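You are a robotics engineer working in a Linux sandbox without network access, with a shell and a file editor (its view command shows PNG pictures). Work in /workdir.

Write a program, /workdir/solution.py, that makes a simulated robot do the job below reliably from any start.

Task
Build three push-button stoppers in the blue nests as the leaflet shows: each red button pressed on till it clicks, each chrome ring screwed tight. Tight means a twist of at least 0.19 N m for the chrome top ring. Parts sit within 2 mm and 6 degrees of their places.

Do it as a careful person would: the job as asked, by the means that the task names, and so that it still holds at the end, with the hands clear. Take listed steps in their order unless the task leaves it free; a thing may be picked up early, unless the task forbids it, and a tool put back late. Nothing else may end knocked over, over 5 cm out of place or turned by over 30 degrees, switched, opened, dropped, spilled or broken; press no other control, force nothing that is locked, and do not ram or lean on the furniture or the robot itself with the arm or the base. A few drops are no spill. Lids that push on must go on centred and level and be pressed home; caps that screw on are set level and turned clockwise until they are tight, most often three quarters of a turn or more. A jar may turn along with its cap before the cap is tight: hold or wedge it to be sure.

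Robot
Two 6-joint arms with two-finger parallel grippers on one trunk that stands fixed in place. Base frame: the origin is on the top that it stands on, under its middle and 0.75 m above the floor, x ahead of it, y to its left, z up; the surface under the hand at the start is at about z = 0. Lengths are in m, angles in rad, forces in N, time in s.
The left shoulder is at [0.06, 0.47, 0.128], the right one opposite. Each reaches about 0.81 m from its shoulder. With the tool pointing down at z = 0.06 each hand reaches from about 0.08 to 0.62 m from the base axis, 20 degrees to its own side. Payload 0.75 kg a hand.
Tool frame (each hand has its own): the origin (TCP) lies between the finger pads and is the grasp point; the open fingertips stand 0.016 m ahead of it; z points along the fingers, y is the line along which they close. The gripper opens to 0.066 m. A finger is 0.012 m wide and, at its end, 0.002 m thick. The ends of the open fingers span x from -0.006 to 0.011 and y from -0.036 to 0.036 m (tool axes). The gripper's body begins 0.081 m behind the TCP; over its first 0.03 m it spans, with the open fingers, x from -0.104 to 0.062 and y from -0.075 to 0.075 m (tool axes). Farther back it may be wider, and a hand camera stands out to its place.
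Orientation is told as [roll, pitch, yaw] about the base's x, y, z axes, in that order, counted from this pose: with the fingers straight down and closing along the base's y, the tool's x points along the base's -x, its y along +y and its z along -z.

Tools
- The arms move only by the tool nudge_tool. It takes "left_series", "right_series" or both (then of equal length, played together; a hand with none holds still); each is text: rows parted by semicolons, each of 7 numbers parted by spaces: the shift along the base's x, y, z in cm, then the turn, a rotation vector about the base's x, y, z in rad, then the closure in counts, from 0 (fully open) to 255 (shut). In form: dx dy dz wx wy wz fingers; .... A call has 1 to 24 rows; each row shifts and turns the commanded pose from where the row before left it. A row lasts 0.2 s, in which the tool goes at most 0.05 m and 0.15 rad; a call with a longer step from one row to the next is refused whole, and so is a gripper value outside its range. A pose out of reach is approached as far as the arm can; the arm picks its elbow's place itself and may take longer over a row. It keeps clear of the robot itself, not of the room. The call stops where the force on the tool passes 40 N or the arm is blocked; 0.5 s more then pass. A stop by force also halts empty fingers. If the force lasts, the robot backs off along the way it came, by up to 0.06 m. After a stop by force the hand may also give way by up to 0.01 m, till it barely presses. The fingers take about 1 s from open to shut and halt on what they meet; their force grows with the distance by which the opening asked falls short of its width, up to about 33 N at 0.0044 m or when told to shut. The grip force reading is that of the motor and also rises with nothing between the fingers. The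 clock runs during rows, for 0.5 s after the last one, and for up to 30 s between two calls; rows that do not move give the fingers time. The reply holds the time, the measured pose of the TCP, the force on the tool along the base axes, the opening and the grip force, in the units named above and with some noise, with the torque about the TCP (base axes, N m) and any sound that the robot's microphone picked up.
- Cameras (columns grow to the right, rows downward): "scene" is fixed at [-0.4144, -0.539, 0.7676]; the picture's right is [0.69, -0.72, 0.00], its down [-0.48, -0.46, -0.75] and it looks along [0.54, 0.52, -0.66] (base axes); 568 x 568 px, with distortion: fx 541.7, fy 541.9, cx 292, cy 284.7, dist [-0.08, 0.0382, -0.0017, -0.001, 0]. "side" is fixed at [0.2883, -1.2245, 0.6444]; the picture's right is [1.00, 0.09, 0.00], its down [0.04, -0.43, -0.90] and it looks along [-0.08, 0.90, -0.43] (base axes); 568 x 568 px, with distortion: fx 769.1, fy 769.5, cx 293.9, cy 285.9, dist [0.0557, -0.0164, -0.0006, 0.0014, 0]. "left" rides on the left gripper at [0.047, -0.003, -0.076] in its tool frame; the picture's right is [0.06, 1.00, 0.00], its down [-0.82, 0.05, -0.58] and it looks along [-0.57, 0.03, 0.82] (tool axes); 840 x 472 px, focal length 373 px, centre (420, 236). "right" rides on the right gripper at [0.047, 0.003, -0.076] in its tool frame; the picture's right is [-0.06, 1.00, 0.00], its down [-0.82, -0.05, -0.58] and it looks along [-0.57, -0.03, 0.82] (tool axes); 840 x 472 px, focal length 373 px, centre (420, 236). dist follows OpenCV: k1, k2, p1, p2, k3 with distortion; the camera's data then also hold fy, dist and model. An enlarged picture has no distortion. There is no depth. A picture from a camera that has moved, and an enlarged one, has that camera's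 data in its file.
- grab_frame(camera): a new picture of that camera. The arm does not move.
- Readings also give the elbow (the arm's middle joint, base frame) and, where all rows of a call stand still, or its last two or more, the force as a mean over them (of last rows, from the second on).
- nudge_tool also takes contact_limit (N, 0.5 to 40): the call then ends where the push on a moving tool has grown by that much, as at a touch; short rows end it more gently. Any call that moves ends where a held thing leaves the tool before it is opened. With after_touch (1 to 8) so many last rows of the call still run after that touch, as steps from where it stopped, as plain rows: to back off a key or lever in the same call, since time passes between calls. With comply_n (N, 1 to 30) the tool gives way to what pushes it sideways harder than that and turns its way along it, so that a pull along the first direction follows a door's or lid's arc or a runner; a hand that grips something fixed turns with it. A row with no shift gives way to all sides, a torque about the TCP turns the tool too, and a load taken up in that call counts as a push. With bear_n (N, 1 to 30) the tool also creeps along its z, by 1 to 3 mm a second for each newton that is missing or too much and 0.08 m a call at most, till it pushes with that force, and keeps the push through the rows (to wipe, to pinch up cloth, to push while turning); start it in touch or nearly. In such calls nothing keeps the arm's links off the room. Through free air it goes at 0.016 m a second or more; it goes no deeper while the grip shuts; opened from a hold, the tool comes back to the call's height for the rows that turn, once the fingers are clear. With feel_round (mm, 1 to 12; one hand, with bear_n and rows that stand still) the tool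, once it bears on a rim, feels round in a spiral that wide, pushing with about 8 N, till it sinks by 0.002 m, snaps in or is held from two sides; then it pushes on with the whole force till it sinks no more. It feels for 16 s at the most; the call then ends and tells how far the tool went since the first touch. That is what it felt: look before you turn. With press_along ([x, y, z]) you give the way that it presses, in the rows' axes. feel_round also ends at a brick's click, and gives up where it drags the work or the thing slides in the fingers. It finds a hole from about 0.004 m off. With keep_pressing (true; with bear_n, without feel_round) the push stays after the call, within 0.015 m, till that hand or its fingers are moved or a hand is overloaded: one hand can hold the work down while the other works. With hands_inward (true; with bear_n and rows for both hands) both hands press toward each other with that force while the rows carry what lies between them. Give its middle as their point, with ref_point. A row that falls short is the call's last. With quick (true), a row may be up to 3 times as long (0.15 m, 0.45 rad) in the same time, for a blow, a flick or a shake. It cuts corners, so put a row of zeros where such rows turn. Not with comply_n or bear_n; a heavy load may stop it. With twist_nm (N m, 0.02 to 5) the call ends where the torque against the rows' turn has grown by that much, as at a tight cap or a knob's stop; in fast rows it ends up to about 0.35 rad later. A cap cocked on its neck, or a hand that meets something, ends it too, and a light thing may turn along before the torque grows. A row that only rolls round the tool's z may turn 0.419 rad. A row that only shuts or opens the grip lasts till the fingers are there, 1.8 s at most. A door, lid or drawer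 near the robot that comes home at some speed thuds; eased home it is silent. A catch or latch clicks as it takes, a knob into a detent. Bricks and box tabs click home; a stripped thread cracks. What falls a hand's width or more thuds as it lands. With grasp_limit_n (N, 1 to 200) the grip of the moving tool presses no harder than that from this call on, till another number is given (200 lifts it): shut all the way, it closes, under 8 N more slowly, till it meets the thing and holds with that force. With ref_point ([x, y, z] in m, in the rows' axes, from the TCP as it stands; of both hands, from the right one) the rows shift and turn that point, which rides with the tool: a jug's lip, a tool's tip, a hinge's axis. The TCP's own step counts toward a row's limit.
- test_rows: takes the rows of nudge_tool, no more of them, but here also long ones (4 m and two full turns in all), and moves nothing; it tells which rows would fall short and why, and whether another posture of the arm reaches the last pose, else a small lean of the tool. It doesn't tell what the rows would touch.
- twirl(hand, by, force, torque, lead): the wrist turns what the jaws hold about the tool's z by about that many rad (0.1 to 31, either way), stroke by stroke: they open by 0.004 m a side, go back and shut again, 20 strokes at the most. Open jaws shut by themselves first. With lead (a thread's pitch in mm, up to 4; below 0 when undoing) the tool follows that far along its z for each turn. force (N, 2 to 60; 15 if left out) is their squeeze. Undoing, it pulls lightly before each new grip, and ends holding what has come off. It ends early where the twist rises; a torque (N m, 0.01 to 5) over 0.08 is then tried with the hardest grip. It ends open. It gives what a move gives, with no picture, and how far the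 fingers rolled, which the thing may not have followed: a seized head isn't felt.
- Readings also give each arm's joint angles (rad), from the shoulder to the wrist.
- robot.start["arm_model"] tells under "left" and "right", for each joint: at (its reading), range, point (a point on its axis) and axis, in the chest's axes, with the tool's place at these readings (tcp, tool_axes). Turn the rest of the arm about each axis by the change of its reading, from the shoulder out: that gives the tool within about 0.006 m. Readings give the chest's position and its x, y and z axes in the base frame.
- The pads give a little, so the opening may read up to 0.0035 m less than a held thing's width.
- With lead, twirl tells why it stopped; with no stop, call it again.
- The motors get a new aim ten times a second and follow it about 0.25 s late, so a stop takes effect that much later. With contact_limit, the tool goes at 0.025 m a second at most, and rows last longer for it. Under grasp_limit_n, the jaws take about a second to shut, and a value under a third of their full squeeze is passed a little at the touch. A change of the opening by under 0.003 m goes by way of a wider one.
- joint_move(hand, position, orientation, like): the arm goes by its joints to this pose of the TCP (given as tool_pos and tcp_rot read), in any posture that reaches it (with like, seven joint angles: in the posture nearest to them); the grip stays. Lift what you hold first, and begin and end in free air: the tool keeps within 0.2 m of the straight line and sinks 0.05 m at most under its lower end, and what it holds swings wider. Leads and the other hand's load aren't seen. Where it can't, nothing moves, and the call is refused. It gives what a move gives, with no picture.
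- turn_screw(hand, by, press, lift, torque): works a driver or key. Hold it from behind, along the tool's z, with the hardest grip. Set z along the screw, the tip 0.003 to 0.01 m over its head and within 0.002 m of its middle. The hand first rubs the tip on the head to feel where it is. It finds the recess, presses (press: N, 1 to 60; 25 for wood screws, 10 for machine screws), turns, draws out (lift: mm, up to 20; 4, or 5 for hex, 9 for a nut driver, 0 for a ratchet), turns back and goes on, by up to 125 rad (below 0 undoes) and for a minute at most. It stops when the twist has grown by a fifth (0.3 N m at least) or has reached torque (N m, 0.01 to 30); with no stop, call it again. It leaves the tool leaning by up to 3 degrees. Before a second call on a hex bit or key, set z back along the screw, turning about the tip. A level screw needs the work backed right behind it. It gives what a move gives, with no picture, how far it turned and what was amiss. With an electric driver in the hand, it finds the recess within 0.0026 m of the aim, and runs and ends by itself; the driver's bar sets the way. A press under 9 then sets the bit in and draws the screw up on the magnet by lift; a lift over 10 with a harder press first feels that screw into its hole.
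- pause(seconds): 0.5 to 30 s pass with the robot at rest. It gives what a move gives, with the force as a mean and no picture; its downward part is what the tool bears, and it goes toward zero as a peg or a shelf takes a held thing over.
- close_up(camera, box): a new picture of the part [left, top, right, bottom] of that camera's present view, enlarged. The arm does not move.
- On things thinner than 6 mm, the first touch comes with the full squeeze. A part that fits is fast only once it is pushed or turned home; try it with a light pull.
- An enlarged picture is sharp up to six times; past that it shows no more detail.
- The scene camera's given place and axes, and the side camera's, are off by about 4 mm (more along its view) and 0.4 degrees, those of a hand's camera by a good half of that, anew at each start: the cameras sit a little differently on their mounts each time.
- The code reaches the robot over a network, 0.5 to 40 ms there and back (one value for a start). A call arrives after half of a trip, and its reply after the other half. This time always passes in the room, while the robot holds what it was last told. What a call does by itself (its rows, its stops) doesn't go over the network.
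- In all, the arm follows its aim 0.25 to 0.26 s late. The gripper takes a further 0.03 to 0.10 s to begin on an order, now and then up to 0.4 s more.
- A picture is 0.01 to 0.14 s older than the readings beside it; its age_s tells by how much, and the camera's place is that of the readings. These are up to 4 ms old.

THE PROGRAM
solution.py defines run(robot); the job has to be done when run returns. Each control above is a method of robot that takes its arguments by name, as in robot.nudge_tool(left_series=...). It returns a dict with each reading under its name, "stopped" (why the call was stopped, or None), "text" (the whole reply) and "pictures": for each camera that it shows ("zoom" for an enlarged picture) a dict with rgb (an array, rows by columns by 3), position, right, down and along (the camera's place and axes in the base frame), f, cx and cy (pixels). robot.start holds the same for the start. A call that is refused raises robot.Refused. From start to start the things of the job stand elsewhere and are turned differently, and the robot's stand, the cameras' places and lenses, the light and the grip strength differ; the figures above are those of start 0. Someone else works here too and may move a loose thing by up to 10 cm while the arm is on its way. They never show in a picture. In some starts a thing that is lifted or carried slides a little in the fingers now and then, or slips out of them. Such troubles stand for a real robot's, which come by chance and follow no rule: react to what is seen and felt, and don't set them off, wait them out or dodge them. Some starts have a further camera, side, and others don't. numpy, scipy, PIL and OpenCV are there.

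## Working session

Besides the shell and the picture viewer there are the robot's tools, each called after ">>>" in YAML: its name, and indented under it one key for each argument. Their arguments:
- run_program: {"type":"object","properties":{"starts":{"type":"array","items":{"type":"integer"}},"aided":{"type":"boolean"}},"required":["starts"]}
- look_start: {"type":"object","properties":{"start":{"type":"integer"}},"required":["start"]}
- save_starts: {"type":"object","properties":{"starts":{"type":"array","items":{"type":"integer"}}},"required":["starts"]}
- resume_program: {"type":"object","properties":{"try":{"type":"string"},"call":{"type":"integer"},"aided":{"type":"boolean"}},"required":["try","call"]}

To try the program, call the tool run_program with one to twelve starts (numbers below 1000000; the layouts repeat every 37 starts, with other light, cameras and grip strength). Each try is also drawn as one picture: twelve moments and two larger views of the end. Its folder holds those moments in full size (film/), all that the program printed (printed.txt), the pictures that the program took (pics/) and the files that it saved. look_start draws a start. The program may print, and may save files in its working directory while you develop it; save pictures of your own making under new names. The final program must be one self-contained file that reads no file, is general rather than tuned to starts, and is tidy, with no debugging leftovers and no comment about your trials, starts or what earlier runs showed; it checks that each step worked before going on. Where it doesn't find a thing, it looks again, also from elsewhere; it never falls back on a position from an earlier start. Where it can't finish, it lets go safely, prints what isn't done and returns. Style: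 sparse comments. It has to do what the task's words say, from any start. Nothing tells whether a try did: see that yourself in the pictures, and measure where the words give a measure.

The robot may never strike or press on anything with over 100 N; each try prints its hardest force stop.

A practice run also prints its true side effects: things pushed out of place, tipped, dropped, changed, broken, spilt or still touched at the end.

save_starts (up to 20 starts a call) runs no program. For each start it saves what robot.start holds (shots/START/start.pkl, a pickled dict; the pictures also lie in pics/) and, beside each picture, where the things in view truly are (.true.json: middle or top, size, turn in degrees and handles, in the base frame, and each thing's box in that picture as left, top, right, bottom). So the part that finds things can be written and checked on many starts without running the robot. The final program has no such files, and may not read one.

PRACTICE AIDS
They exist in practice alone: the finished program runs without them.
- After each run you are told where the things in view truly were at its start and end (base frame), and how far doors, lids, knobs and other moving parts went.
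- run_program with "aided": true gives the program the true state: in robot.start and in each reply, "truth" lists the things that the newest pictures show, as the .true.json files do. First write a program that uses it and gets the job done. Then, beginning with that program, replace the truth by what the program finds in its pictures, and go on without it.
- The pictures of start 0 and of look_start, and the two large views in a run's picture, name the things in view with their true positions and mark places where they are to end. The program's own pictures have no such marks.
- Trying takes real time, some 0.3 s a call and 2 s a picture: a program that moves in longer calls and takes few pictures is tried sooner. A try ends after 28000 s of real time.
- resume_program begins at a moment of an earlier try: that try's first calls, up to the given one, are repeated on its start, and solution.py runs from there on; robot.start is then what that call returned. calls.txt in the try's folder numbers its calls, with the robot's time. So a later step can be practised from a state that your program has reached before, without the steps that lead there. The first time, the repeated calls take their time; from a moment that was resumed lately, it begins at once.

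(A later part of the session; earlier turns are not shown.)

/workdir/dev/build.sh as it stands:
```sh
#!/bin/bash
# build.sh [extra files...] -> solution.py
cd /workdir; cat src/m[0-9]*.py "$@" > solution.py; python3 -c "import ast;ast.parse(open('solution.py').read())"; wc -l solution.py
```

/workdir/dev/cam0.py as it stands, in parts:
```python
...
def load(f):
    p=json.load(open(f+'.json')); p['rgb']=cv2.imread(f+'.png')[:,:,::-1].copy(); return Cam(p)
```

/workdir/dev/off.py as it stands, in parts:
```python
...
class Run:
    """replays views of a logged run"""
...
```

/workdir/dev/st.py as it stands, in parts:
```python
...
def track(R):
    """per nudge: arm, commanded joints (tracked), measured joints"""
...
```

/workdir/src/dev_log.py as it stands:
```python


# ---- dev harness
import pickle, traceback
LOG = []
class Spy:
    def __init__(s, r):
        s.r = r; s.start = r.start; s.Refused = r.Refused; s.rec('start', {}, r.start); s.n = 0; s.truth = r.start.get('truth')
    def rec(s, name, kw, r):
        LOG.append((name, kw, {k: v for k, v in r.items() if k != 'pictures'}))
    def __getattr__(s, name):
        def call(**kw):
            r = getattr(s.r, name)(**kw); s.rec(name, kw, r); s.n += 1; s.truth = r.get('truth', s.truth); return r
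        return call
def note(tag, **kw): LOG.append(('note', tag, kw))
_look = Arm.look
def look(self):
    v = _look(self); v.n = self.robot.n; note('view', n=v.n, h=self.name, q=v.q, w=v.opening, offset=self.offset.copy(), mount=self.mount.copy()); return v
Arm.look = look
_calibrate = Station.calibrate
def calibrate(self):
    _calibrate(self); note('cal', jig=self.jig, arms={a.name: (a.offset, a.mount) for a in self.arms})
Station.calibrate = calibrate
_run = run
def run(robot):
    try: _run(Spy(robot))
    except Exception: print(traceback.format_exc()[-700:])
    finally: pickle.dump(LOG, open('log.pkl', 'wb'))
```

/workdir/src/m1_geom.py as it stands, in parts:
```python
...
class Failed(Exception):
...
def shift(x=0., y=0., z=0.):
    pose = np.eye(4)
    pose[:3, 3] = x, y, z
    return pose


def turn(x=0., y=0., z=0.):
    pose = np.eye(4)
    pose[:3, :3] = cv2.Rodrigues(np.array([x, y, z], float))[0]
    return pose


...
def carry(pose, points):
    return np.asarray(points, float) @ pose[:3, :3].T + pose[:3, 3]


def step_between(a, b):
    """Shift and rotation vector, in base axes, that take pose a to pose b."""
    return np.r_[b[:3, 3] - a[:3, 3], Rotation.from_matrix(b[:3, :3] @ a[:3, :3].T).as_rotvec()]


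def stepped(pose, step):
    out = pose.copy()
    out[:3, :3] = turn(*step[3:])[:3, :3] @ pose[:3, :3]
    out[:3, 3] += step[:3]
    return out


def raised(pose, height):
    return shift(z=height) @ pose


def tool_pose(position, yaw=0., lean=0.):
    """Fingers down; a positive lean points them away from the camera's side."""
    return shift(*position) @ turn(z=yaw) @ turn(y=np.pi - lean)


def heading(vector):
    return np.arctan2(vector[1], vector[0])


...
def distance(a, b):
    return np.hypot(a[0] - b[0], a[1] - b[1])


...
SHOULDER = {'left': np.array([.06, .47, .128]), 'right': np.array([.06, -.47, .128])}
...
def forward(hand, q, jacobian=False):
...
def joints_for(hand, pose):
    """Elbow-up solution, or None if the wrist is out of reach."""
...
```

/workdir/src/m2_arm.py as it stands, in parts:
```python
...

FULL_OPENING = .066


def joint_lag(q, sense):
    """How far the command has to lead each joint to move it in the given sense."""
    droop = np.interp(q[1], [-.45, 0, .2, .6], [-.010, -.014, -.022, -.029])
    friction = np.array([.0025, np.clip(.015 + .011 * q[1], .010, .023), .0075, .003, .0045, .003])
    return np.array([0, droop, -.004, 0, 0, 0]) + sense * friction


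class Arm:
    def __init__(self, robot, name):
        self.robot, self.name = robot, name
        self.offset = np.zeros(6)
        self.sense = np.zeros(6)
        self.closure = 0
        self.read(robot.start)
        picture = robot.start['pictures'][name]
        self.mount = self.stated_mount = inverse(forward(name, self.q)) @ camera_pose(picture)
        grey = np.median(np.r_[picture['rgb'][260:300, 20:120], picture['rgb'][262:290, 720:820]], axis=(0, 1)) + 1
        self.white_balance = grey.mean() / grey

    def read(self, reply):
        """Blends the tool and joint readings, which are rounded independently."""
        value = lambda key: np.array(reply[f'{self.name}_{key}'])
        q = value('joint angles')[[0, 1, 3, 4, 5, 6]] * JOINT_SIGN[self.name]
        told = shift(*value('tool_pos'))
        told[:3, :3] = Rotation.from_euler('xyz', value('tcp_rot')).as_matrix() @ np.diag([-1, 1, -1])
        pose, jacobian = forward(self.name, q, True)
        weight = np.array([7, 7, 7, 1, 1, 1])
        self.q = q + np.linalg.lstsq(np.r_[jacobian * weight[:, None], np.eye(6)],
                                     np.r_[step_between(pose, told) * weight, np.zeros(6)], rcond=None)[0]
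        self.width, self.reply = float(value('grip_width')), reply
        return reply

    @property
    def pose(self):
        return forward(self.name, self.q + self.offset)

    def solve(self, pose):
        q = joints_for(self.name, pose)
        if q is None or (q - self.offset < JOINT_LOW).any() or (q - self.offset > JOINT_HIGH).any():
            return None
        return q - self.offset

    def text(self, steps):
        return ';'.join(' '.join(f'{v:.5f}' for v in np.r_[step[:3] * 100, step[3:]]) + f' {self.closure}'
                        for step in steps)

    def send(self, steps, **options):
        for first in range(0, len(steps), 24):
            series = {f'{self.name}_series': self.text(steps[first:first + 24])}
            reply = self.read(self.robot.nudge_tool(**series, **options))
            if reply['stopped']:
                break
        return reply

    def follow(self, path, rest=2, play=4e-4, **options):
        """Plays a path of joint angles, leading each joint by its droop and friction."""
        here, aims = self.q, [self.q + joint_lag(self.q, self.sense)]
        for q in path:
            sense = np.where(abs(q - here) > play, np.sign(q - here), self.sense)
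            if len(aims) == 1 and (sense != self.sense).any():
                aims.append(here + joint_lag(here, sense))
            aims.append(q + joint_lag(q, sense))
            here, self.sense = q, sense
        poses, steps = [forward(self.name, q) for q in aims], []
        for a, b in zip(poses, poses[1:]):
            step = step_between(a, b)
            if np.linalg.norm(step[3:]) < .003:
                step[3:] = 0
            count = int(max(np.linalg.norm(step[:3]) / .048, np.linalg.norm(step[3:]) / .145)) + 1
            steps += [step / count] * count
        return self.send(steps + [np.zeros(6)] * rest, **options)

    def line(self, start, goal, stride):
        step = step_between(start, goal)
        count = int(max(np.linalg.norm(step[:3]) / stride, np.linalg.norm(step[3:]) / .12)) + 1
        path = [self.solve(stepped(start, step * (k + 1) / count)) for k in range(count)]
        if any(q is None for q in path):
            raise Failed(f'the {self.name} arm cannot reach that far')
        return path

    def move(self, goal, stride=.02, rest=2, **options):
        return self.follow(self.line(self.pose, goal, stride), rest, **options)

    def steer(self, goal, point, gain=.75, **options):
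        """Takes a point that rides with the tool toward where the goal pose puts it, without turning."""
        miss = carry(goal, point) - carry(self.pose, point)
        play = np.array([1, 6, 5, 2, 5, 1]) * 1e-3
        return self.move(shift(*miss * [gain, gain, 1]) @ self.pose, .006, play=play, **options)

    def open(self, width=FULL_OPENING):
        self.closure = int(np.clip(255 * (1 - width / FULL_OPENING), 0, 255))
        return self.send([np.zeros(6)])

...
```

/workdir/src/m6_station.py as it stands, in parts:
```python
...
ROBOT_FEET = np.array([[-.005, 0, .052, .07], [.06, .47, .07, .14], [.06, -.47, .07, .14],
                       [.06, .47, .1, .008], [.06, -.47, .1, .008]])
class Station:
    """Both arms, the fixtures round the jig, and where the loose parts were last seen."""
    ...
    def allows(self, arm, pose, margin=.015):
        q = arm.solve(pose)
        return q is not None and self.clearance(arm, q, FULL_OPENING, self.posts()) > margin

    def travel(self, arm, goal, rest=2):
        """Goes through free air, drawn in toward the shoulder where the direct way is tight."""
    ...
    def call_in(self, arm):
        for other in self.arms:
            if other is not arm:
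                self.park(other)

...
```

View /workdir/v/m.png

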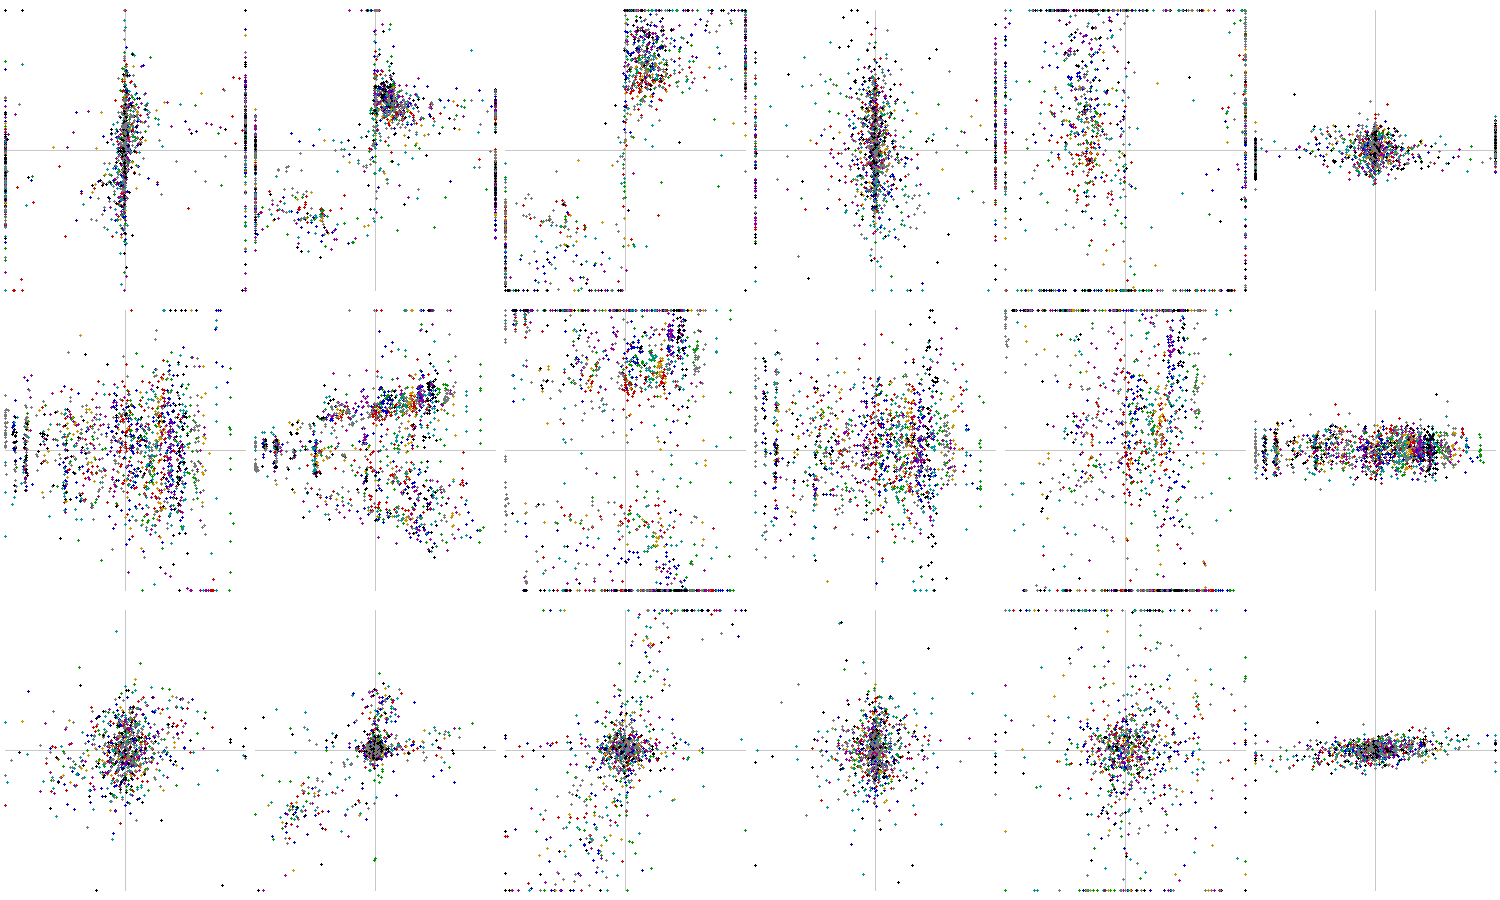

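```bash
cd /workdir && cat > dev/tq2.py <<'E'
from st import *
np.set_printoptions(precision=2)
D=[]
for k,r in enumerate(['013_start0','013_start1','013_start2','013_start51']):
    R=Run(r); T=track(R)
    for n,t in T.items():
        h=t['h']; rows=t['kw'].get(h+'_series','').count(';')+1
        if not t['bad'] and 3<=rows<=8 and t['r'][h+'_tool_pos'][2]>.09:
            D.append(dict(g=k*2+(h=='left'),h=h,q=t['q'],dq=t['q']-t['q0'],w=np.r_[t['r'][h+'_contact_force'],t['r'][h+'_ft_torque']]))
print(len(D)); pickle.dump(D,open('/tmp/D2.pkl','wb'))
g=np.array([d['g'] for d in D]); dq=np.array([d['dq'] for d in D]); Q=np.array([d['q'] for d in D])
for L in (0,.05,.1,.15,.2,.25):
  for kT in (0,1):
    tau=[]
    for d in D:
        P,J=forward(d['h'],d['q'],True); F=d['w'][:3]; M=d['w'][3:]*kT+np.cross(-L*P[:3,2],F)
        tau.append(-J.T@np.r_[F,M])
    tau=np.array(tau); out=[]
    for j in range(6):
        m=abs(dq[:,j])>.004; s=np.sign(dq[m,j]); A=np.c_[s,s*Q[m,1],np.ones(m.sum())]; c=np.linalg.lstsq(A,tau[m,j],rcond=None)[0]; out.append(f'{c[0]:.2f}{c[1]:+.2f}q{c[2]:+.2f} ({np.median(abs(tau[m,j]-A@c))*1.48:.2f})')
    print(L,kT,' | '.join(out))
E
cd dev; python3 tq2.py
```

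```text
338
0 0 0.11-0.07q+0.00 (0.30) | 0.92+0.97q-0.99 (2.19) | 2.67+1.02q-0.09 (1.35) | -0.09-0.13q-0.00 (0.24) | -0.33-1.86q-0.13 (1.23) | 0.00+0.00q+0.00 (0.00)
0 1 0.12-0.09q+0.01 (0.29) | 0.78+1.02q-0.92 (1.95) | 2.45+0.91q-0.08 (1.43) | -0.04-0.11q-0.00 (0.24) | -0.05-1.87q-0.12 (1.25) | 0.01+0.00q-0.01 (0.03)
0.05 0 0.12-0.04q+0.01 (0.28) | 1.13+1.02q-0.91 (1.74) | 2.44+0.77q-0.11 (0.99) | -0.07-0.10q-0.00 (0.18) | -0.25-1.40q-0.09 (0.92) | 0.00+0.00q+0.00 (0.00)
0.05 1 0.13-0.06q+0.01 (0.26) | 0.99+1.07q-0.83 (1.44) | 2.22+0.66q-0.10 (1.09) | -0.01-0.08q-0.00 (0.18) | 0.04-1.40q-0.09 (0.94) | 0.01+0.00q-0.01 (0.03)
0.1 0 0.13-0.01q+0.01 (0.25) | 1.34+1.06q-0.82 (1.23) | 2.21+0.52q-0.13 (0.69) | -0.05-0.07q-0.00 (0.12) | -0.16-0.93q-0.06 (0.61) | 0.00+0.00q+0.00 (0.00)
0.1 1 0.14-0.03q+0.01 (0.24) | 1.21+1.12q-0.75 (0.97) | 1.99+0.42q-0.12 (0.77) | 0.01-0.05q-0.00 (0.13) | 0.12-0.93q-0.06 (0.65) | 0.01+0.00q-0.01 (0.03)
0.15 0 0.14+0.02q+0.01 (0.22) | 1.55+1.11q-0.73 (0.80) | 1.98+0.28q-0.15 (0.40) | -0.02-0.03q-0.00 (0.06) | -0.08-0.46q-0.03 (0.31) | 0.00+0.00q+0.00 (0.00)
0.15 1 0.15-0.00q+0.01 (0.23) | 1.42+1.16q-0.66 (0.55) | 1.76+0.17q-0.13 (0.46) | 0.03-0.01q-0.00 (0.07) | 0.20-0.47q-0.03 (0.33) | 0.01+0.00q-0.01 (0.03)
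0.2 0 0.16+0.05q+0.01 (0.20) | 1.77+1.16q-0.65 (0.37) | 1.75+0.03q-0.17 (0.30) | 0.00+0.00q+0.00 (0.00) | 0.00+0.00q+0.00 (0.00) | 0.00+0.00q+0.00 (0.00)
0.2 1 0.16+0.03q+0.02 (0.22) | 1.63+1.21q-0.57 (0.26) | 1.53-0.08q-0.15 (0.31) | 0.06+0.02q-0.00 (0.03) | 0.28-0.00q+0.00 (0.05) | 0.01+0.00q-0.01 (0.03)
0.25 0 0.17+0.08q+0.02 (0.22) | 1.98+1.21q-0.56 (0.35) | 1.52-0.22q-0.18 (0.50) | 0.02+0.03q+0.00 (0.06) | 0.08+0.47q+0.03 (0.31) | 0.00-0.00q+0.00 (0.00)
0.25 1 0.17+0.06q+0.02 (0.22) | 1.84+1.26q-0.49 (0.46) | 1.30-0.33q-0.17 (0.45) | 0.08+0.05q+0.00 (0.07) | 0.37+0.47q+0.03 (0.30) | 0.01+0.00q-0.01 (0.03)
```

```bash
cd /workdir
cat > dev/tq3.py <<'E'
from st import *
np.set_printoptions(precision=2)
def tau_of(h,q,F,T):
    P,J=forward(h,q,True); return -J.T@np.r_[F,T+np.cross(-.2*P[:3,2],F)]
D=[]
for k,r in enumerate(['013_start0','013_start1','013_start2','013_start51']):
    R=Run(r); T=track(R)
    for n,t in T.items():
        h=t['h']; rows=t['kw'].get(h+'_series','').count(';')+1; rr=t['r']
        if not t['bad'] and rows>=3 and rr[h+'_tool_pos'][2]>.085:
            F=np.array(rr.get(h+'_mean force') or rr[h+'_contact_force'])
            D.append(dict(g=k*2+(h=='left'),q=t['q'],dq=t['q']-t['q0'],mean=h+'_mean force' in rr,tau=tau_of(h,t['q'],F,np.array(rr[h+'_ft_torque'])),P=forward(h,t['q']),r=distance(forward(h,t['q'])[:3,3],SHOULDER[h])))
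print([k for k in rr if 'mean' in k], np.mean([d['mean'] for d in D]))
im=np.full((900,1500,3),255,np.uint8)
for g in range(8):
  for i,(j,sc) in enumerate(((1,4),(2,3),(4,.6))):
    cx,cy=90+185*g,150+300*i; cv2.line(im,(cx-85,cy),(cx+85,cy),(200,200,200))
    for y in (-.5,.5): cv2.line(im,(cx-85,int(cy+140*y)),(cx+85,int(cy+140*y)),(230,230,230))
    for d in D:
        if d['g']==g: cv2.circle(im,(int(cx+85*np.clip((d['q'][1]-.15)/.7,-1,1)),int(cy-140*np.clip(d['tau'][j]/sc,-1,1))),2,(0,0,220) if d['dq'][j]>.003 else (220,0,0) if d['dq'][j]<-.003 else (0,170,0),-1)
cv2.imwrite('/workdir/v/m.png',im)
E
cd dev; python3 tq3.py; python3 - <<'E'
import pickle
log=pickle.load(open('/workdir/runs/013_start51/log.pkl','rb'))
print([l[2]['text'] for l in log if l[0]=='nudge_tool'][200])
E
```

```text
['left_mean force', 'right_mean force'] 0.8327485380116959
time_s: 484.2
left_tool_pos: [0.2746, -0.0229, 0.0953]
left_tcp_rot: [0.009, -0.054, -0.546]
left_contact_force: [-0.1, -3.3, 4.4]
left_mean force: [0.66, -3.05, 4.2]
left_ft_torque: [0.27, 0.18, 0.04]
left_grip_width: 0.0526
left_gripper_force: 32.8
left_joint angles: [1.175, 0.663, 0.0, 1.018, -0.04, 1.422, 0.634]
left_elbow: [0.1508, 0.2586, 0.3276]
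right_tool_pos: [0.2712, -0.4638, 0.2311]
right_tcp_rot: [-0.038, 0.021, 0.014]
right_contact_force: [0.1, -0.6, -0.9]
right_mean force: [0.1, 0.3, 0.03]
right_ft_torque: [-0.01, 0.02, 0.04]
right_grip_width: 0.0657
right_gripper_force: 0.1
right_joint angles: [0.065, -0.473, 0.0, 2.016, -0.038, 1.623, 0.049]
right_elbow: [-0.0219, -0.4747, 0.425]
left joints allow a turn about the tool's z of: [3.665, -2.443]
chest position: [-0.0001, -0.0, 0.1279]
chest axes: [[1.0, 0.0, 0.0], [0.0, 1.0, 0.0], [0.0, 0.0, 1.0]]
```

View /workdir/v/m.png

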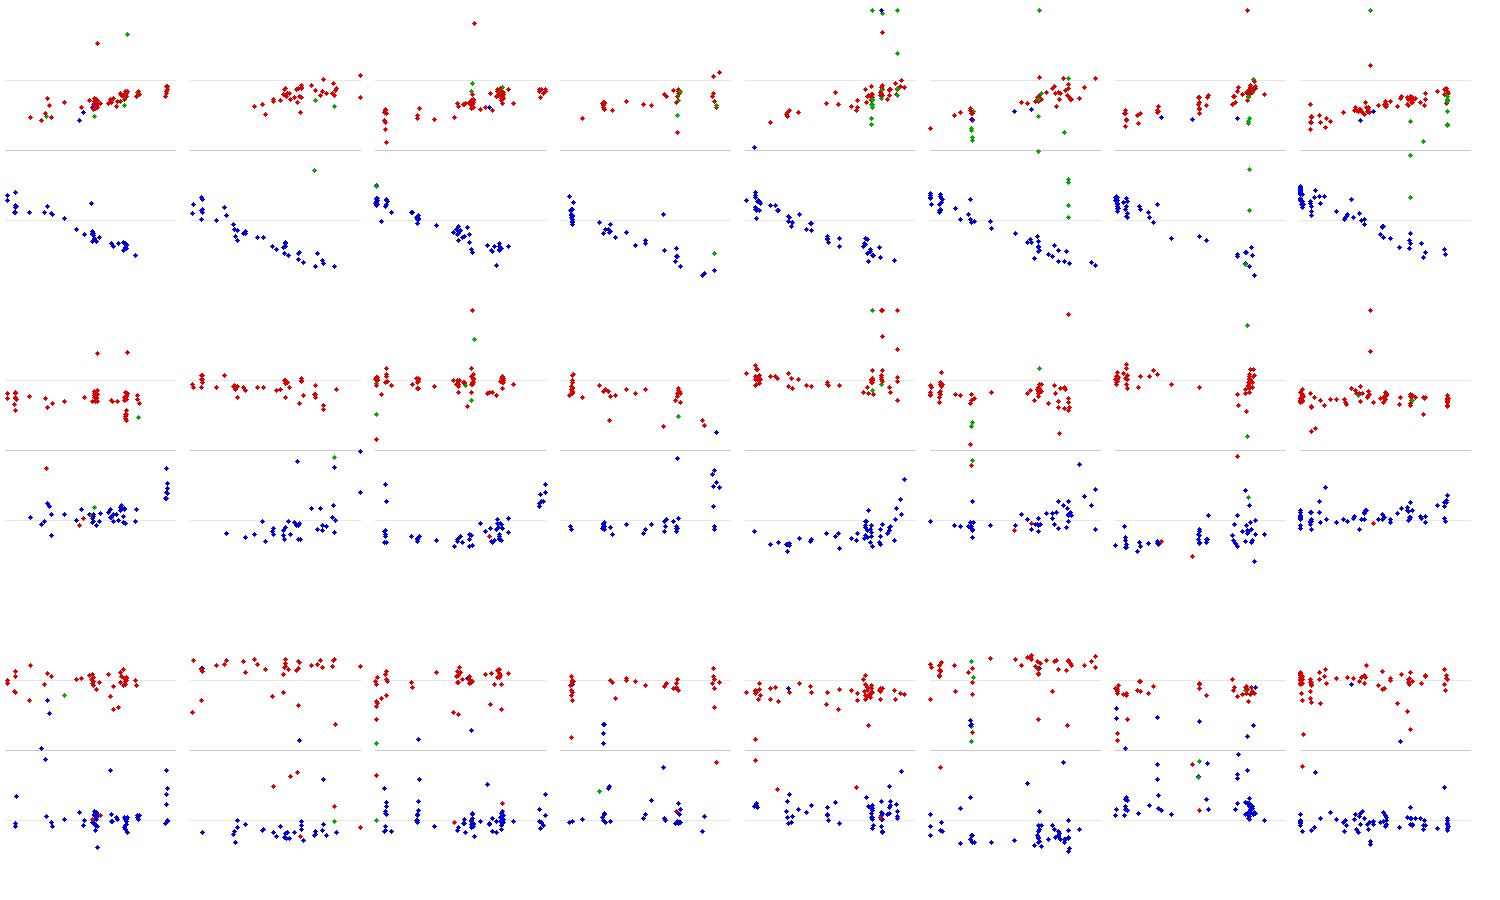

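```bash
cd /workdir && cp src/m2_arm.py dev/m2_old.py && python3 - <<'E'
p='src/m2_arm.py'; s=open(p).read()
a=s.index("def joint_lag"); b=s.index("class Arm:")
s=s[:a]+'''def joint_lag(q, slack):
    """How far the command leads each joint; slack runs from -1 to 1 across the band in which friction holds it."""
    droop = np.interp(q[1], [-.45, 0, .2, .6], [-.010, -.014, -.022, -.029])
    friction = np.array([.0025, np.clip(.015 + .011 * q[1], .010, .023), .0075, .003, .0045, .003])
    return np.array([0, droop, -.004, 0, 0, 0]) + slack * friction


'''+s[b:]
s=s.replace("self.sense = np.zeros(6)","self.slack = np.zeros(6)")
s=s.replace("""        self.width, self.reply = float(value('grip_width')), reply
""","""        self.width, self.reply = float(value('grip_width')), reply
        force = np.array(reply.get(f'{self.name}_mean force', value('contact_force')))
        torques = -jacobian.T @ np.r_[force, value('ft_torque') + np.cross(force, .2 * pose[:3, 2])]
        self.effort = (torques + [0, .57, .1, 0, 0, 0]) / [.16, 1.63 + 1.21 * q[1], 1.5, .06, .29, .02]
""")
a=s.index("    def send("); b=s.index("    def line(")
s=s[:a]+'''    def send(self, steps, **options):
        before = self.q
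        for first in range(0, len(steps), 24):
            series = {f'{self.name}_series': self.text(steps[first:first + 24])}
            reply = self.read(self.robot.nudge_tool(**series, **options))
            if reply['stopped']:
                break
        sliding = ((self.q - before) * np.sign(self.effort) > .0015) & (abs(self.effort) > .55)
        self.slack = np.where(FELT, np.clip(self.effort * np.where(sliding, 2, 1.1), -1, 1), self.slack)
        return reply

    def command(self, q, slack):
        return forward(self.name, q + joint_lag(q, slack))

    def follow(self, path, rest=2, **options):
        """Plays a path of joint angles, leading each joint by its droop and friction."""
        here, aims = self.q, [self.command(self.q, self.slack)]
        for q in path:
            slack = np.where(abs(q - here) > .001, np.sign(q - here), self.slack)
            if len(aims) == 1 and abs(slack - self.slack)[1:3].max() > .4:
                aims.append(self.command(here, slack))
            aims.append(self.command(q, slack))
            here, self.slack = q, slack
        steps = []
        for a, b in zip(aims, aims[1:]):
            step = step_between(a, b)
            count = int(max(np.linalg.norm(step[:3]) / .048, np.linalg.norm(step[3:]) / .145)) + 1
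            steps += [step / count] * count
        return self.send(steps + [np.zeros(6)] * rest, **options)

'''+s[b:]
a=s.index("    def steer("); b=s.index("    def open(")
s=s[:a]+'''    def steer(self, goal, point, **options):
        """One short, exact step that takes a point riding with the tool to where the goal pose puts it.

        Rows that turn are less exact than rows that only shift, so a small turn is left out."""
        target, start, before = self.line(self.pose, goal, 1)[-1], self.command(self.q, self.slack), self.q
        step = step_between(start, self.command(target, np.where(abs(target - before) > .002, np.sign(target - before), self.slack)))
        if np.linalg.norm(step[:3]) > .045 or np.linalg.norm(step[3:]) > .1:
            return self.move(goal, **options)
        if np.linalg.norm(step[3:]) < .016:
            step[3:] = 0
        for _ in range(12):
            aim = joints_for(self.name, stepped(start, step))
            if aim is None:
                raise Failed(f'the {self.name} arm cannot reach that far')
            q = np.clip(before, aim - joint_lag(target, 1), aim - joint_lag(target, -1))
            step[:3] += .6 * (carry(goal, point) - carry(forward(self.name, q + self.offset), point))
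        reply = self.send([step, np.zeros(6), np.zeros(6)], **options)
        crept = np.clip((aim - self.q - joint_lag(self.q, 0)) / (joint_lag(self.q, 1) - joint_lag(self.q, 0)), -1, 1)
        self.slack = np.where(FELT, self.slack, np.where(abs(self.q - before) > .001, np.sign(self.q - before), crept))
        return reply

'''+s[b:]
s=s.replace("FULL_OPENING = .066\n","FULL_OPENING = .066\nFELT = np.array([0, 1, 1, 0, 1, 0], bool)\n")
open(p,'w').write(s)
E
cat > src/t_pos.py <<'E'

def run(robot):
    S=Station(robot); rng=np.random.default_rng(int(abs(robot.start['left_tool_pos'][1])*1e5))
    S.jig=shift(.33,.1); S.fixed_posts=lambda:ROBOT_FEET
    pt=np.array([0,0,.025])
    for arm in S.arms:
        S.call_in(arm); side=np.sign(SHOULDER[arm.name][1]); k=0
        while k<12:
            lean=rng.choice([0,0,.25,-.25,.5]); P=tool_pose([rng.uniform(.15,.33),side*rng.uniform(-.12,.3),.115],rng.uniform(-np.pi,np.pi),lean)
            if not(S.allows(arm,P,.03) and S.allows(arm,raised(P,.03),.03) and arm.solve(raised(P,.03))[2]>.7): continue
            k+=1; E=[]
            S.travel(arm,shift(*rng.normal(0,.02,2))@raised(P,.02)); 
            for h in (.02,.012,.006,.002,.002,.002,-.004,-.01,.008,.002):
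                G=raised(P,h); q0=arm.q; s0=arm.slack; arm.steer(G,pt); E.append(np.r_[carry(arm.pose,pt)-carry(G,pt),step_between(G,arm.pose)[3:],arm.q-q0,s0,arm.effort])
            note('pos',E=np.array(E),q=arm.q,lean=lean,h=arm.name,b=heading(P[:3,3]-SHOULDER[arm.name]))
    arm=S.arms[0]; S.call_in(arm); out=[]
    for b in rng.uniform(-1.9,.4,2):
      for r in (.12,.16,.2,.24):
        for lean in (0,.3,-.3):
          for yaw in np.radians(np.arange(-160,161,40)):
            c=carry(shift(*SHOULDER['left'])@turn(z=b),[r,0,0]); P=tool_pose([c[0],c[1],.02],b+yaw,lean)
            if k%27==12: S.travel(arm,tool_pose(carry(shift(*SHOULDER['left'])@turn(z=b),[.3,0,.02]),b))
            k+=1
            st=step_between(arm.pose,P)
            t=robot.test_rows(left_series=arm.text([np.r_[0,0,0,st[3:]],np.r_[st[:3],0,0,0]]))
            note('guard',b=b,r=r,lean=lean,yaw=yaw,text=t['text'],keys=list(t))
E
dev/build.sh src/t_pos.py src/dev_log.py
```

```text
926 solution.py
```

>>> run_program:
  starts: [3,4,5]

```text
start 3: the program ran to its end; ended at 428 s after 501 calls; force stops 0; side effects: none; picture: runs/014_start3/film.png
truly, at the start (base frame, m): white stopper valve middle [0.16, 0.3, 0.031], turned -87.0 degrees; orange valve gasket middle [0.315, 0.42, 0.036], turned -90.0 degrees; black stopper body middle [0.409, 0.468, 0.021], turned -169.0 degrees; small steel spring middle [0.435, 0.154, 0.011], turned -11.0 degrees; white stopper valve middle [0.236, 0.472, 0.031], turned -138.0 degrees; orange valve gasket middle [0.315, 0.35, 0.036], turned -90.0 degrees; black stopper body middle [0.414, 0.312, 0.021], turned 102.0 degrees; small steel spring middle [0.4, 0.138, 0.011], turned -1.0 degrees; white stopper valve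 middle [0.252, 0.3, 0.031], turned 68.0 degrees; orange valve gasket middle [0.315, 0.28, 0.036], turned -90.0 degrees; black stopper body middle [0.099, 0.215, 0.021], turned -126.0 degrees; small steel spring middle [0.358, -0.053, 0.011], turned 33.0 degrees; red push button middle [0.379, -0.144, 0.008], turned -175.0 degrees; chrome top ring middle [0.375, 0.071, 0.01], turned -29.0 degrees; red push button middle [0.19, -0.249, 0.008], turned 108.0 degrees; chrome top ring middle [0.401, -0.374, 0.01], turned 149.0 degrees
truly, at the end (base frame, m): white stopper valve middle [0.16, 0.3, 0.031], turned -87.0 degrees; orange valve gasket middle [0.315, 0.42, 0.036], turned -90.0 degrees; black stopper body middle [0.409, 0.468, 0.021], turned -169.0 degrees; small steel spring middle [0.435, 0.154, 0.011], turned -11.0 degrees; white stopper valve middle [0.236, 0.472, 0.031], turned -138.0 degrees; orange valve gasket middle [0.315, 0.35, 0.036], turned -90.0 degrees; black stopper body middle [0.414, 0.312, 0.021], turned 102.0 degrees; small steel spring middle [0.4, 0.138, 0.011], turned -1.0 degrees; white stopper valve middle [0.252, 0.3, 0.031], turned 68.0 degrees; orange valve gasket middle [0.315, 0.28, 0.036], turned -90.0 degrees; black stopper body middle [0.099, 0.215, 0.021], turned -126.0 degrees; small steel spring middle [0.358, -0.053, 0.011], turned 33.0 degrees; red push button middle [0.379, -0.144, 0.008], turned -175.0 degrees; chrome top ring middle [0.375, 0.071, 0.01], turned -29.0 degrees; red push button middle [0.19, -0.249, 0.008], turned 108.0 degrees; chrome top ring middle [0.401, -0.374, 0.01], turned 149.0 degrees

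start 4: the program ran to its end; ended at 421 s after 496 calls; force stops 0; side effects: none; picture: runs/014_start4/film.png
truly, at the start (base frame, m): white stopper valve middle [0.428, 0.376, 0.031], turned -66.0 degrees; orange valve gasket middle [0.365, 0.42, 0.036], turned -90.0 degrees; black stopper body middle [0.44, 0.531, 0.021], turned -112.0 degrees; small steel spring middle [0.426, -0.375, 0.011], turned 6.0 degrees; white stopper valve middle [0.323, 0.546, 0.031], turned -35.0 degrees; orange valve gasket middle [0.365, 0.35, 0.036], turned -90.0 degrees; black stopper body middle [0.234, 0.25, 0.021], turned 97.0 degrees; small steel spring middle [0.193, -0.061, 0.011], turned 7.0 degrees; white stopper valve middle [0.43, 0.281, 0.031], turned -21.0 degrees; orange valve gasket middle [0.365, 0.28, 0.036], turned -90.0 degrees; black stopper body middle [0.19, 0.083, 0.021], turned -60.0 degrees; small steel spring middle [0.573, -0.215, 0.011], turned -69.0 degrees; red push button middle [0.47, -0.007, 0.008], turned -139.0 degrees; chrome top ring middle [0.208, -0.155, 0.01], turned -133.0 degrees; red push button middle [0.292, -0.142, 0.008], turned 131.0 degrees; chrome top ring middle [0.14, -0.343, 0.01], turned -87.0 degrees
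truly, at the end (base frame, m): white stopper valve middle [0.428, 0.376, 0.031], turned -66.0 degrees; orange valve gasket middle [0.365, 0.42, 0.036], turned -90.0 degrees; black stopper body middle [0.44, 0.531, 0.021], turned -112.0 degrees; small steel spring middle [0.426, -0.375, 0.011], turned 6.0 degrees; white stopper valve middle [0.323, 0.546, 0.031], turned -35.0 degrees; orange valve gasket middle [0.365, 0.35, 0.036], turned -90.0 degrees; black stopper body middle [0.234, 0.25, 0.021], turned 97.0 degrees; small steel spring middle [0.193, -0.061, 0.011], turned 7.0 degrees; white stopper valve middle [0.43, 0.281, 0.031], turned -21.0 degrees; orange valve gasket middle [0.365, 0.28, 0.036], turned -90.0 degrees; black stopper body middle [0.19, 0.083, 0.021], turned -60.0 degrees; small steel spring middle [0.573, -0.215, 0.011], turned -69.0 degrees; red push button middle [0.47, -0.007, 0.008], turned -139.0 degrees; chrome top ring middle [0.208, -0.155, 0.01], turned -133.0 degrees; chrome top ring middle [0.14, -0.343, 0.01], turned -87.0 degrees; red push button middle [0.508, -0.294, 0.008], turned -13.0 degrees

start 5: the program ran to its end; ended at 129 s after 91 calls; force stops 0; side effects: none; picture: runs/014_start5/film.png
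truly, at the start (base frame, m): white stopper valve middle [0.451, 0.494, 0.031], turned 93.0 degrees; orange valve gasket middle [0.365, 0.37, 0.036], turned -90.0 degrees; black stopper body middle [0.386, 0.448, 0.021], turned 11.0 degrees; small steel spring middle [0.349, -0.396, 0.011], turned -33.0 degrees; white stopper valve middle [0.438, 0.057, 0.031], turned 174.0 degrees; orange valve gasket middle [0.365, 0.3, 0.036], turned -90.0 degrees; black stopper body middle [0.214, 0.289, 0.021], turned 166.0 degrees; small steel spring middle [0.539, -0.277, 0.011], turned -99.0 degrees; white stopper valve middle [0.47, 0.39, 0.031], turned 13.0 degrees; orange valve gasket middle [0.365, 0.23, 0.036], turned -90.0 degrees; black stopper body middle [0.436, -0.012, 0.021], turned -112.0 degrees; small steel spring middle [0.301, -0.209, 0.011], turned 8.0 degrees; red push button middle [0.185, -0.39, 0.008], turned -110.0 degrees; chrome top ring middle [0.441, -0.143, 0.01], turned -84.0 degrees; red push button middle [0.615, -0.312, 0.008], turned -46.0 degrees; chrome top ring middle [0.236, -0.17, 0.01], turned -175.0 degrees
truly, at the end (base frame, m): white stopper valve middle [0.451, 0.494, 0.031], turned 93.0 degrees; orange valve gasket middle [0.365, 0.37, 0.036], turned -90.0 degrees; black stopper body middle [0.386, 0.448, 0.021], turned 11.0 degrees; small steel spring middle [0.349, -0.396, 0.011], turned -33.0 degrees; white stopper valve middle [0.438, 0.057, 0.031], turned 174.0 degrees; orange valve gasket middle [0.365, 0.3, 0.036], turned -90.0 degrees; black stopper body middle [0.214, 0.289, 0.021], turned 166.0 degrees; small steel spring middle [0.539, -0.277, 0.011], turned -99.0 degrees; white stopper valve middle [0.47, 0.39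, 0.031], turned 13.0 degrees; orange valve gasket middle [0.365, 0.23, 0.036], turned -90.0 degrees; black stopper body middle [0.436, -0.012, 0.021], turned -112.0 degrees; small steel spring middle [0.301, -0.209, 0.011], turned 8.0 degrees; red push button middle [0.185, -0.39, 0.008], turned -110.0 degrees; chrome top ring middle [0.441, -0.143, 0.01], turned -84.0 degrees; red push button middle [0.615, -0.312, 0.008], turned -46.0 degrees; chrome top ring middle [0.236, -0.17, 0.01], turned -175.0 degrees
Traceback (most recent call last):
  File "solution.py", line 924, in run
    try: _run(Spy(robot))
         ~~~~^^^^^^^^^^^^
  File "solution.py", line 884, in run
    S.travel(arm,shift(*rng.normal(0,.02,2))@raised(P,.02));
    ~~~~~~~~^^^^^^^^^^^^^^^^^^^^^^^^^^^^^^^^^^^^^^^^^^^^^^^
  File "solution.py", line 724, in travel
    raise Failed(f'the {arm.name} arm cannot reach that far')
<run_path>.Failed: the left arm cannot reach that far
```

```bash
cd /workdir && cat > dev/p2.py <<'E'
import pickle,glob,sys,numpy as np,re
np.set_printoptions(precision=1,suppress=True,linewidth=220,floatmode='fixed',sign=' ')
E=[];G=[];M=[]
for f in sorted(glob.glob(f'/workdir/runs/{sys.argv[1]}_start*/log.pkl')):
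    for l in pickle.load(open(f,'rb')):
        if l[:2]==('note','pos'):
            e=l[2]['E'].copy(); b=l[2]['b']; c,s=np.cos(b),np.sin(b); e[:,:2]=e[:,:2]@np.array([[c,-s],[s,c]]); E.append(e); M.append(l[2])
        if l[:2]==('note','guard'): G.append(l[2])
E=np.array(E); print(len(E))
print('rms rad,tan,z / rot'); print((np.sqrt((E[:,:,:6]**2).mean(0))*1e3).T); print('mean'); print((E[:,:,:3].mean(0)*1e3).T)
d=np.linalg.norm(E[:,:,:2],axis=2)*1e3; print('lat p50,p90,max',np.percentile(d,[50,90,100],axis=0),sep='\n')
for i,k in np.argwhere(d[:,2:]>2.2)[:10]:
    k+=2; e=E[i,k]; print(i,k,M[i]['lean'],round(M[i]['q'][2],2),'before',E[i,k-1,:3]*1e3,'after',e[:3]*1e3,'dq',e[6:12]*1e3,'slack',e[12:18],'eff',e[18:][[1,2,4]])
if G:
    print(G[0]['keys']); print(G[0]['text']); print(G[100]['text'])
    for i in range(0,len(G),9):
        g=G[i]; print(round(g['b'],1),g['r'],g['lean'],''.join('B' if 'body' in x['text'] else '?' if 'short by' in x['text'] else '.' for x in G[i:i+9]),end=' | ' if i%27<18 else '\n')
E
python3 dev/p2.py 014
```

```text
56
rms rad,tan,z / rot
[[ 1.2  0.8  0.8  0.8  0.8  0.9  0.7  0.7  1.0  1.0]
 [ 1.0  0.8  0.6  0.4  0.6  0.6  0.6  0.5  1.0  0.9]
 [ 1.3  0.9  1.2  1.2  1.0  1.1  1.2  1.1  1.3  1.1]
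 [ 4.7  4.5  4.9  5.1  4.2  4.8  5.6  4.9  4.7  4.2]
 [ 4.6  3.4  3.5  4.0  4.1  4.5  3.6  3.3  4.0  4.0]
 [ 3.9  3.7  4.2  4.1  4.3  4.6  3.4  3.7  3.7  4.4]]
mean
[[-0.0  0.0  0.1 -0.0  0.0 -0.1 -0.2  0.0 -0.5  0.4]
 [ 0.1 -0.2 -0.1  0.1  0.0  0.1 -0.0  0.0 -0.1  0.0]
 [ 0.2 -0.1 -0.1 -0.1 -0.0 -0.2  0.0 -0.0  0.0 -0.1]]
lat p50,p90,max
[[ 1.2  0.9  0.7  0.7  0.7  0.9  0.7  0.7  1.1  1.1]
 [ 2.4  1.8  1.3  1.4  1.4  1.8  1.5  1.2  2.3  2.1]
 [ 3.3  2.4  2.7  3.2  2.6  2.3  1.8  2.9  3.4  2.9]]
3 9 0.0 1.67 before [-1.2 -0.8  0.1] after [ 1.4  1.8 -0.6] dq [  3.4   7.3  13.0   5.9 -30.7   1.8] slack [-0.8 -1.0 -1.0 -1.0  1.0 -1.0] eff [ 0.8  1.0 -1.0]
8 8 0.25 1.71 before [-0.1 -0.2 -0.4] after [-1.6 -3.0 -3.0] dq [  0.3 -19.1 -25.5 -11.9  49.4  -3.6] slack [-1.0  1.0  1.0  0.8 -1.0 -1.0] eff [-1.0 -1.1  1.1]
21 9 -0.25 1.99 before [ 0.6  0.1  0.9] after [-2.5  0.2 -1.3] dq [ -0.4  -4.2  33.4   0.6 -36.0  -0.4] slack [-1.0 -1.0 -1.0 -1.0 -0.0 -1.0] eff [-1.2  0.8 -1.2]
25 9 0.0 1.71 before [ 0.9  0.5  1.1] after [-0.2 -2.9  0.4] dq [-11.4   4.1  17.8   5.4 -20.6   3.5] slack [ 1.0 -1.0 -1.0 -1.0  1.0 -1.0] eff [ 1.0  0.8 -1.2]
27 2 0.25 1.76 before [-0.3  0.4 -3.8] after [ 2.3 -1.5  1.2] dq [ -6.6   1.2   3.7   7.5 -15.5   0.5] slack [ 1.0  1.0  1.0 -1.0  0.6 -1.0] eff [ 1.1  0.8 -1.2]
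27 8 0.25 1.76 before [ 0.3 -0.8 -0.3] after [ 0.8  3.0  1.2] dq [  9.6 -16.8 -46.3  -8.9  66.6  26.8] slack [-1.0  1.0  1.0  1.0 -1.0 -1.0] eff [-0.9 -0.8  1.3]
28 8 -0.25 1.02 before [-0.9 -0.4 -1.9] after [-0.6  2.7  4.7] dq [  7.8 -23.7 -44.0  -1.9  52.1  21.9] slack [-1.0  1.0  0.5  1.0 -1.0 -1.0] eff [-1.1 -1.0  1.1]
28 9 -0.25 1.02 before [-0.6  2.7  4.7] after [ 2.4 -1.4 -1.5] dq [ -9.0  22.8   2.3   0.9 -19.2 -20.2] slack [ 1.0 -1.0 -1.0 -1.0  1.0  1.0] eff [ 0.9  0.6 -1.3]
29 8 -0.25 1.53 before [ 0.1 -0.2  0.8] after [ 1.3  1.9 -0.6] dq [  5.1 -10.3 -41.3   0.7  53.5   0.3] slack [-1.0  1.0  1.0  0.7 -1.0  1.0] eff [-1.1 -1.0  0.7]
33 3 0.0 1.47 before [-1.1 -0.5 -2.1] after [ 3.1  0.6  3.7] dq [  2.6  16.0 -30.8  -0.3  19.2   2.3] slack [ 1.0  1.0  1.0 -1.0  1.0  1.0] eff [ 1.0 -0.9  1.2]
['stopped', 'text', 'left hand would fall short', 'pictures']
left hand would fall short: row 2 (row 2: the arm would meet the robot's body; short by 0.034 m and 0.0 rad; no clear posture reaches the last pose from here)
every row is in reach
-1.2 0.12 0 BBBBBBBBB | -1.2 0.12 0.3 BBBBBBBBB | -1.2 0.12 -0.3 BBBB.BBBB
-1.2 0.16 0 .BB..BBB. | -1.2 0.16 0.3 ..BBBBB.. | -1.2 0.16 -0.3 BBB...BBB
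-1.2 0.2 0 ......... | -1.2 0.2 0.3 ......... | -1.2 0.2 -0.3 B.......B
-1.2 0.24 0 ......... | -1.2 0.24 0.3 ......... | -1.2 0.24 -0.3 .........
-1.4 0.12 0 BBBBBBBBB | -1.4 0.12 0.3 BBBBBBBBB | -1.4 0.12 -0.3 BBBB.BBBB
-1.4 0.16 0 ..BB.BBB. | -1.4 0.16 0.3 ..BBBBB.. | -1.4 0.16 -0.3 BB.....BB
-1.4 0.2 0 ......... | -1.4 0.2 0.3 ......... | -1.4 0.2 -0.3 .........
-1.4 0.24 0 ......... | -1.4 0.24 0.3 ......... | -1.4 0.24 -0.3 .........
-1.8 0.12 0 BBBBBBBBB | -1.8 0.12 0.3 .BBBBBBBB | -1.8 0.12 -0.3 BBBB.BBBB
-1.8 0.16 0 .BBB.BBB. | -1.8 0.16 0.3 .BBBBBBB. | -1.8 0.16 -0.3 BBB...BBB
-1.8 0.2 0 ......... | -1.8 0.2 0.3 ......... | -1.8 0.2 -0.3 B.......B
-1.8 0.24 0 ......... | -1.8 0.24 0.3 ......... | -1.8 0.24 -0.3 .........
0.0 0.12 0 BBBBBBBBB | 0.0 0.12 0.3 BBBBBBBBB | 0.0 0.12 -0.3 BBBBBBBBB
0.0 0.16 0 .BBB.BBB. | 0.0 0.16 0.3 .BBBBBBB. | 0.0 0.16 -0.3 BBB...BBB
0.0 0.2 0 ......... | 0.0 0.2 0.3 ......... | 0.0 0.2 -0.3 ........B
0.0 0.24 0 ......... | 0.0 0.24 0.3 ......... | 0.0 0.24 -0.3 .........
```

```bash
cd /workdir
cat > dev/p3.py <<'E'
import pickle,glob,sys,numpy as np,re
np.set_printoptions(precision=2,suppress=True,linewidth=220,floatmode='fixed',sign=' ')
X=[]
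for f in sorted(glob.glob(f'/workdir/runs/{sys.argv[1]}_start*/log.pkl')):
    log=pickle.load(open(f,'rb'))
    for i,l in enumerate(log):
        if l[:2]==('note','pos'):
            e=l[2]['E'].copy(); b=l[2]['b']; c,s=np.cos(b),np.sin(b); e[:,:2]=e[:,:2]@np.array([[c,-s],[s,c]])
            for k,m in enumerate(log[i-len(e):i]):
                row=np.array([float(x) for x in m[1][l[2]['h']+'_series'].split(';')[0].split()])
                X.append(np.r_[e[k],np.linalg.norm(row[3:6]),np.linalg.norm(row[:3])*10,k,e[k-1,:3]])
X=np.array(X); rot=X[:,24]>0; k=X[:,26]; des=(X[:,13]>.95)&(X[:,14]>.95)&(X[:,16]<-.95); D=np.isin(k,(1,2,3,6,7))
def st(n,m): print(n,m.sum(),np.sqrt((X[m,:3]**2).mean(0))*1e3)
st('descend, state descending, no rot',D&des&~rot); st('descend, state descending, rot',D&des&rot); st('descend, other state, no rot',D&~des&~rot); st('descend other rot',D&~des&rot)
H=np.isin(k,(4,5)); st('hold no rot',H&~rot); st('hold rot',H&rot)
m=D&des&~rot
for nm,mm in (('j2 moved',X[:,7]>.002),('j2 not',X[:,7]<.002),('j3 moved',X[:,8]>.002),('j3 not',X[:,8]<.002),('small step',X[:,25]<6),('big',X[:,25]>6)): st('   '+nm,m&mm)
print('corr with previous miss',[np.polyfit(X[m,27+i],X[m,i],1)[0].round(2) for i in range(3)])
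E
python3 dev/p3.py 014
```

```text
descend, state descending, no rot 114 [ 0.61  0.41  0.75]
descend, state descending, rot 10 [ 0.66  0.64  1.23]
descend, other state, no rot 68 [ 0.92  0.52  0.93]
descend other rot 88 [ 0.77  0.81  1.60]
hold no rot 58 [ 0.71  0.49  0.79]
hold rot 54 [ 0.99  0.70  1.26]
   j2 moved 95 [ 0.56  0.41  0.67]
   j2 not 19 [ 0.81  0.42  1.06]
   j3 moved 108 [ 0.61  0.42  0.73]
   j3 not 6 [ 0.58  0.31  1.11]
   small step 62 [ 0.64  0.37  0.76]
   big 52 [ 0.56  0.46  0.74]
corr with previous miss [np.float64(-0.16), np.float64(-0.01), np.float64(-0.22)]
```

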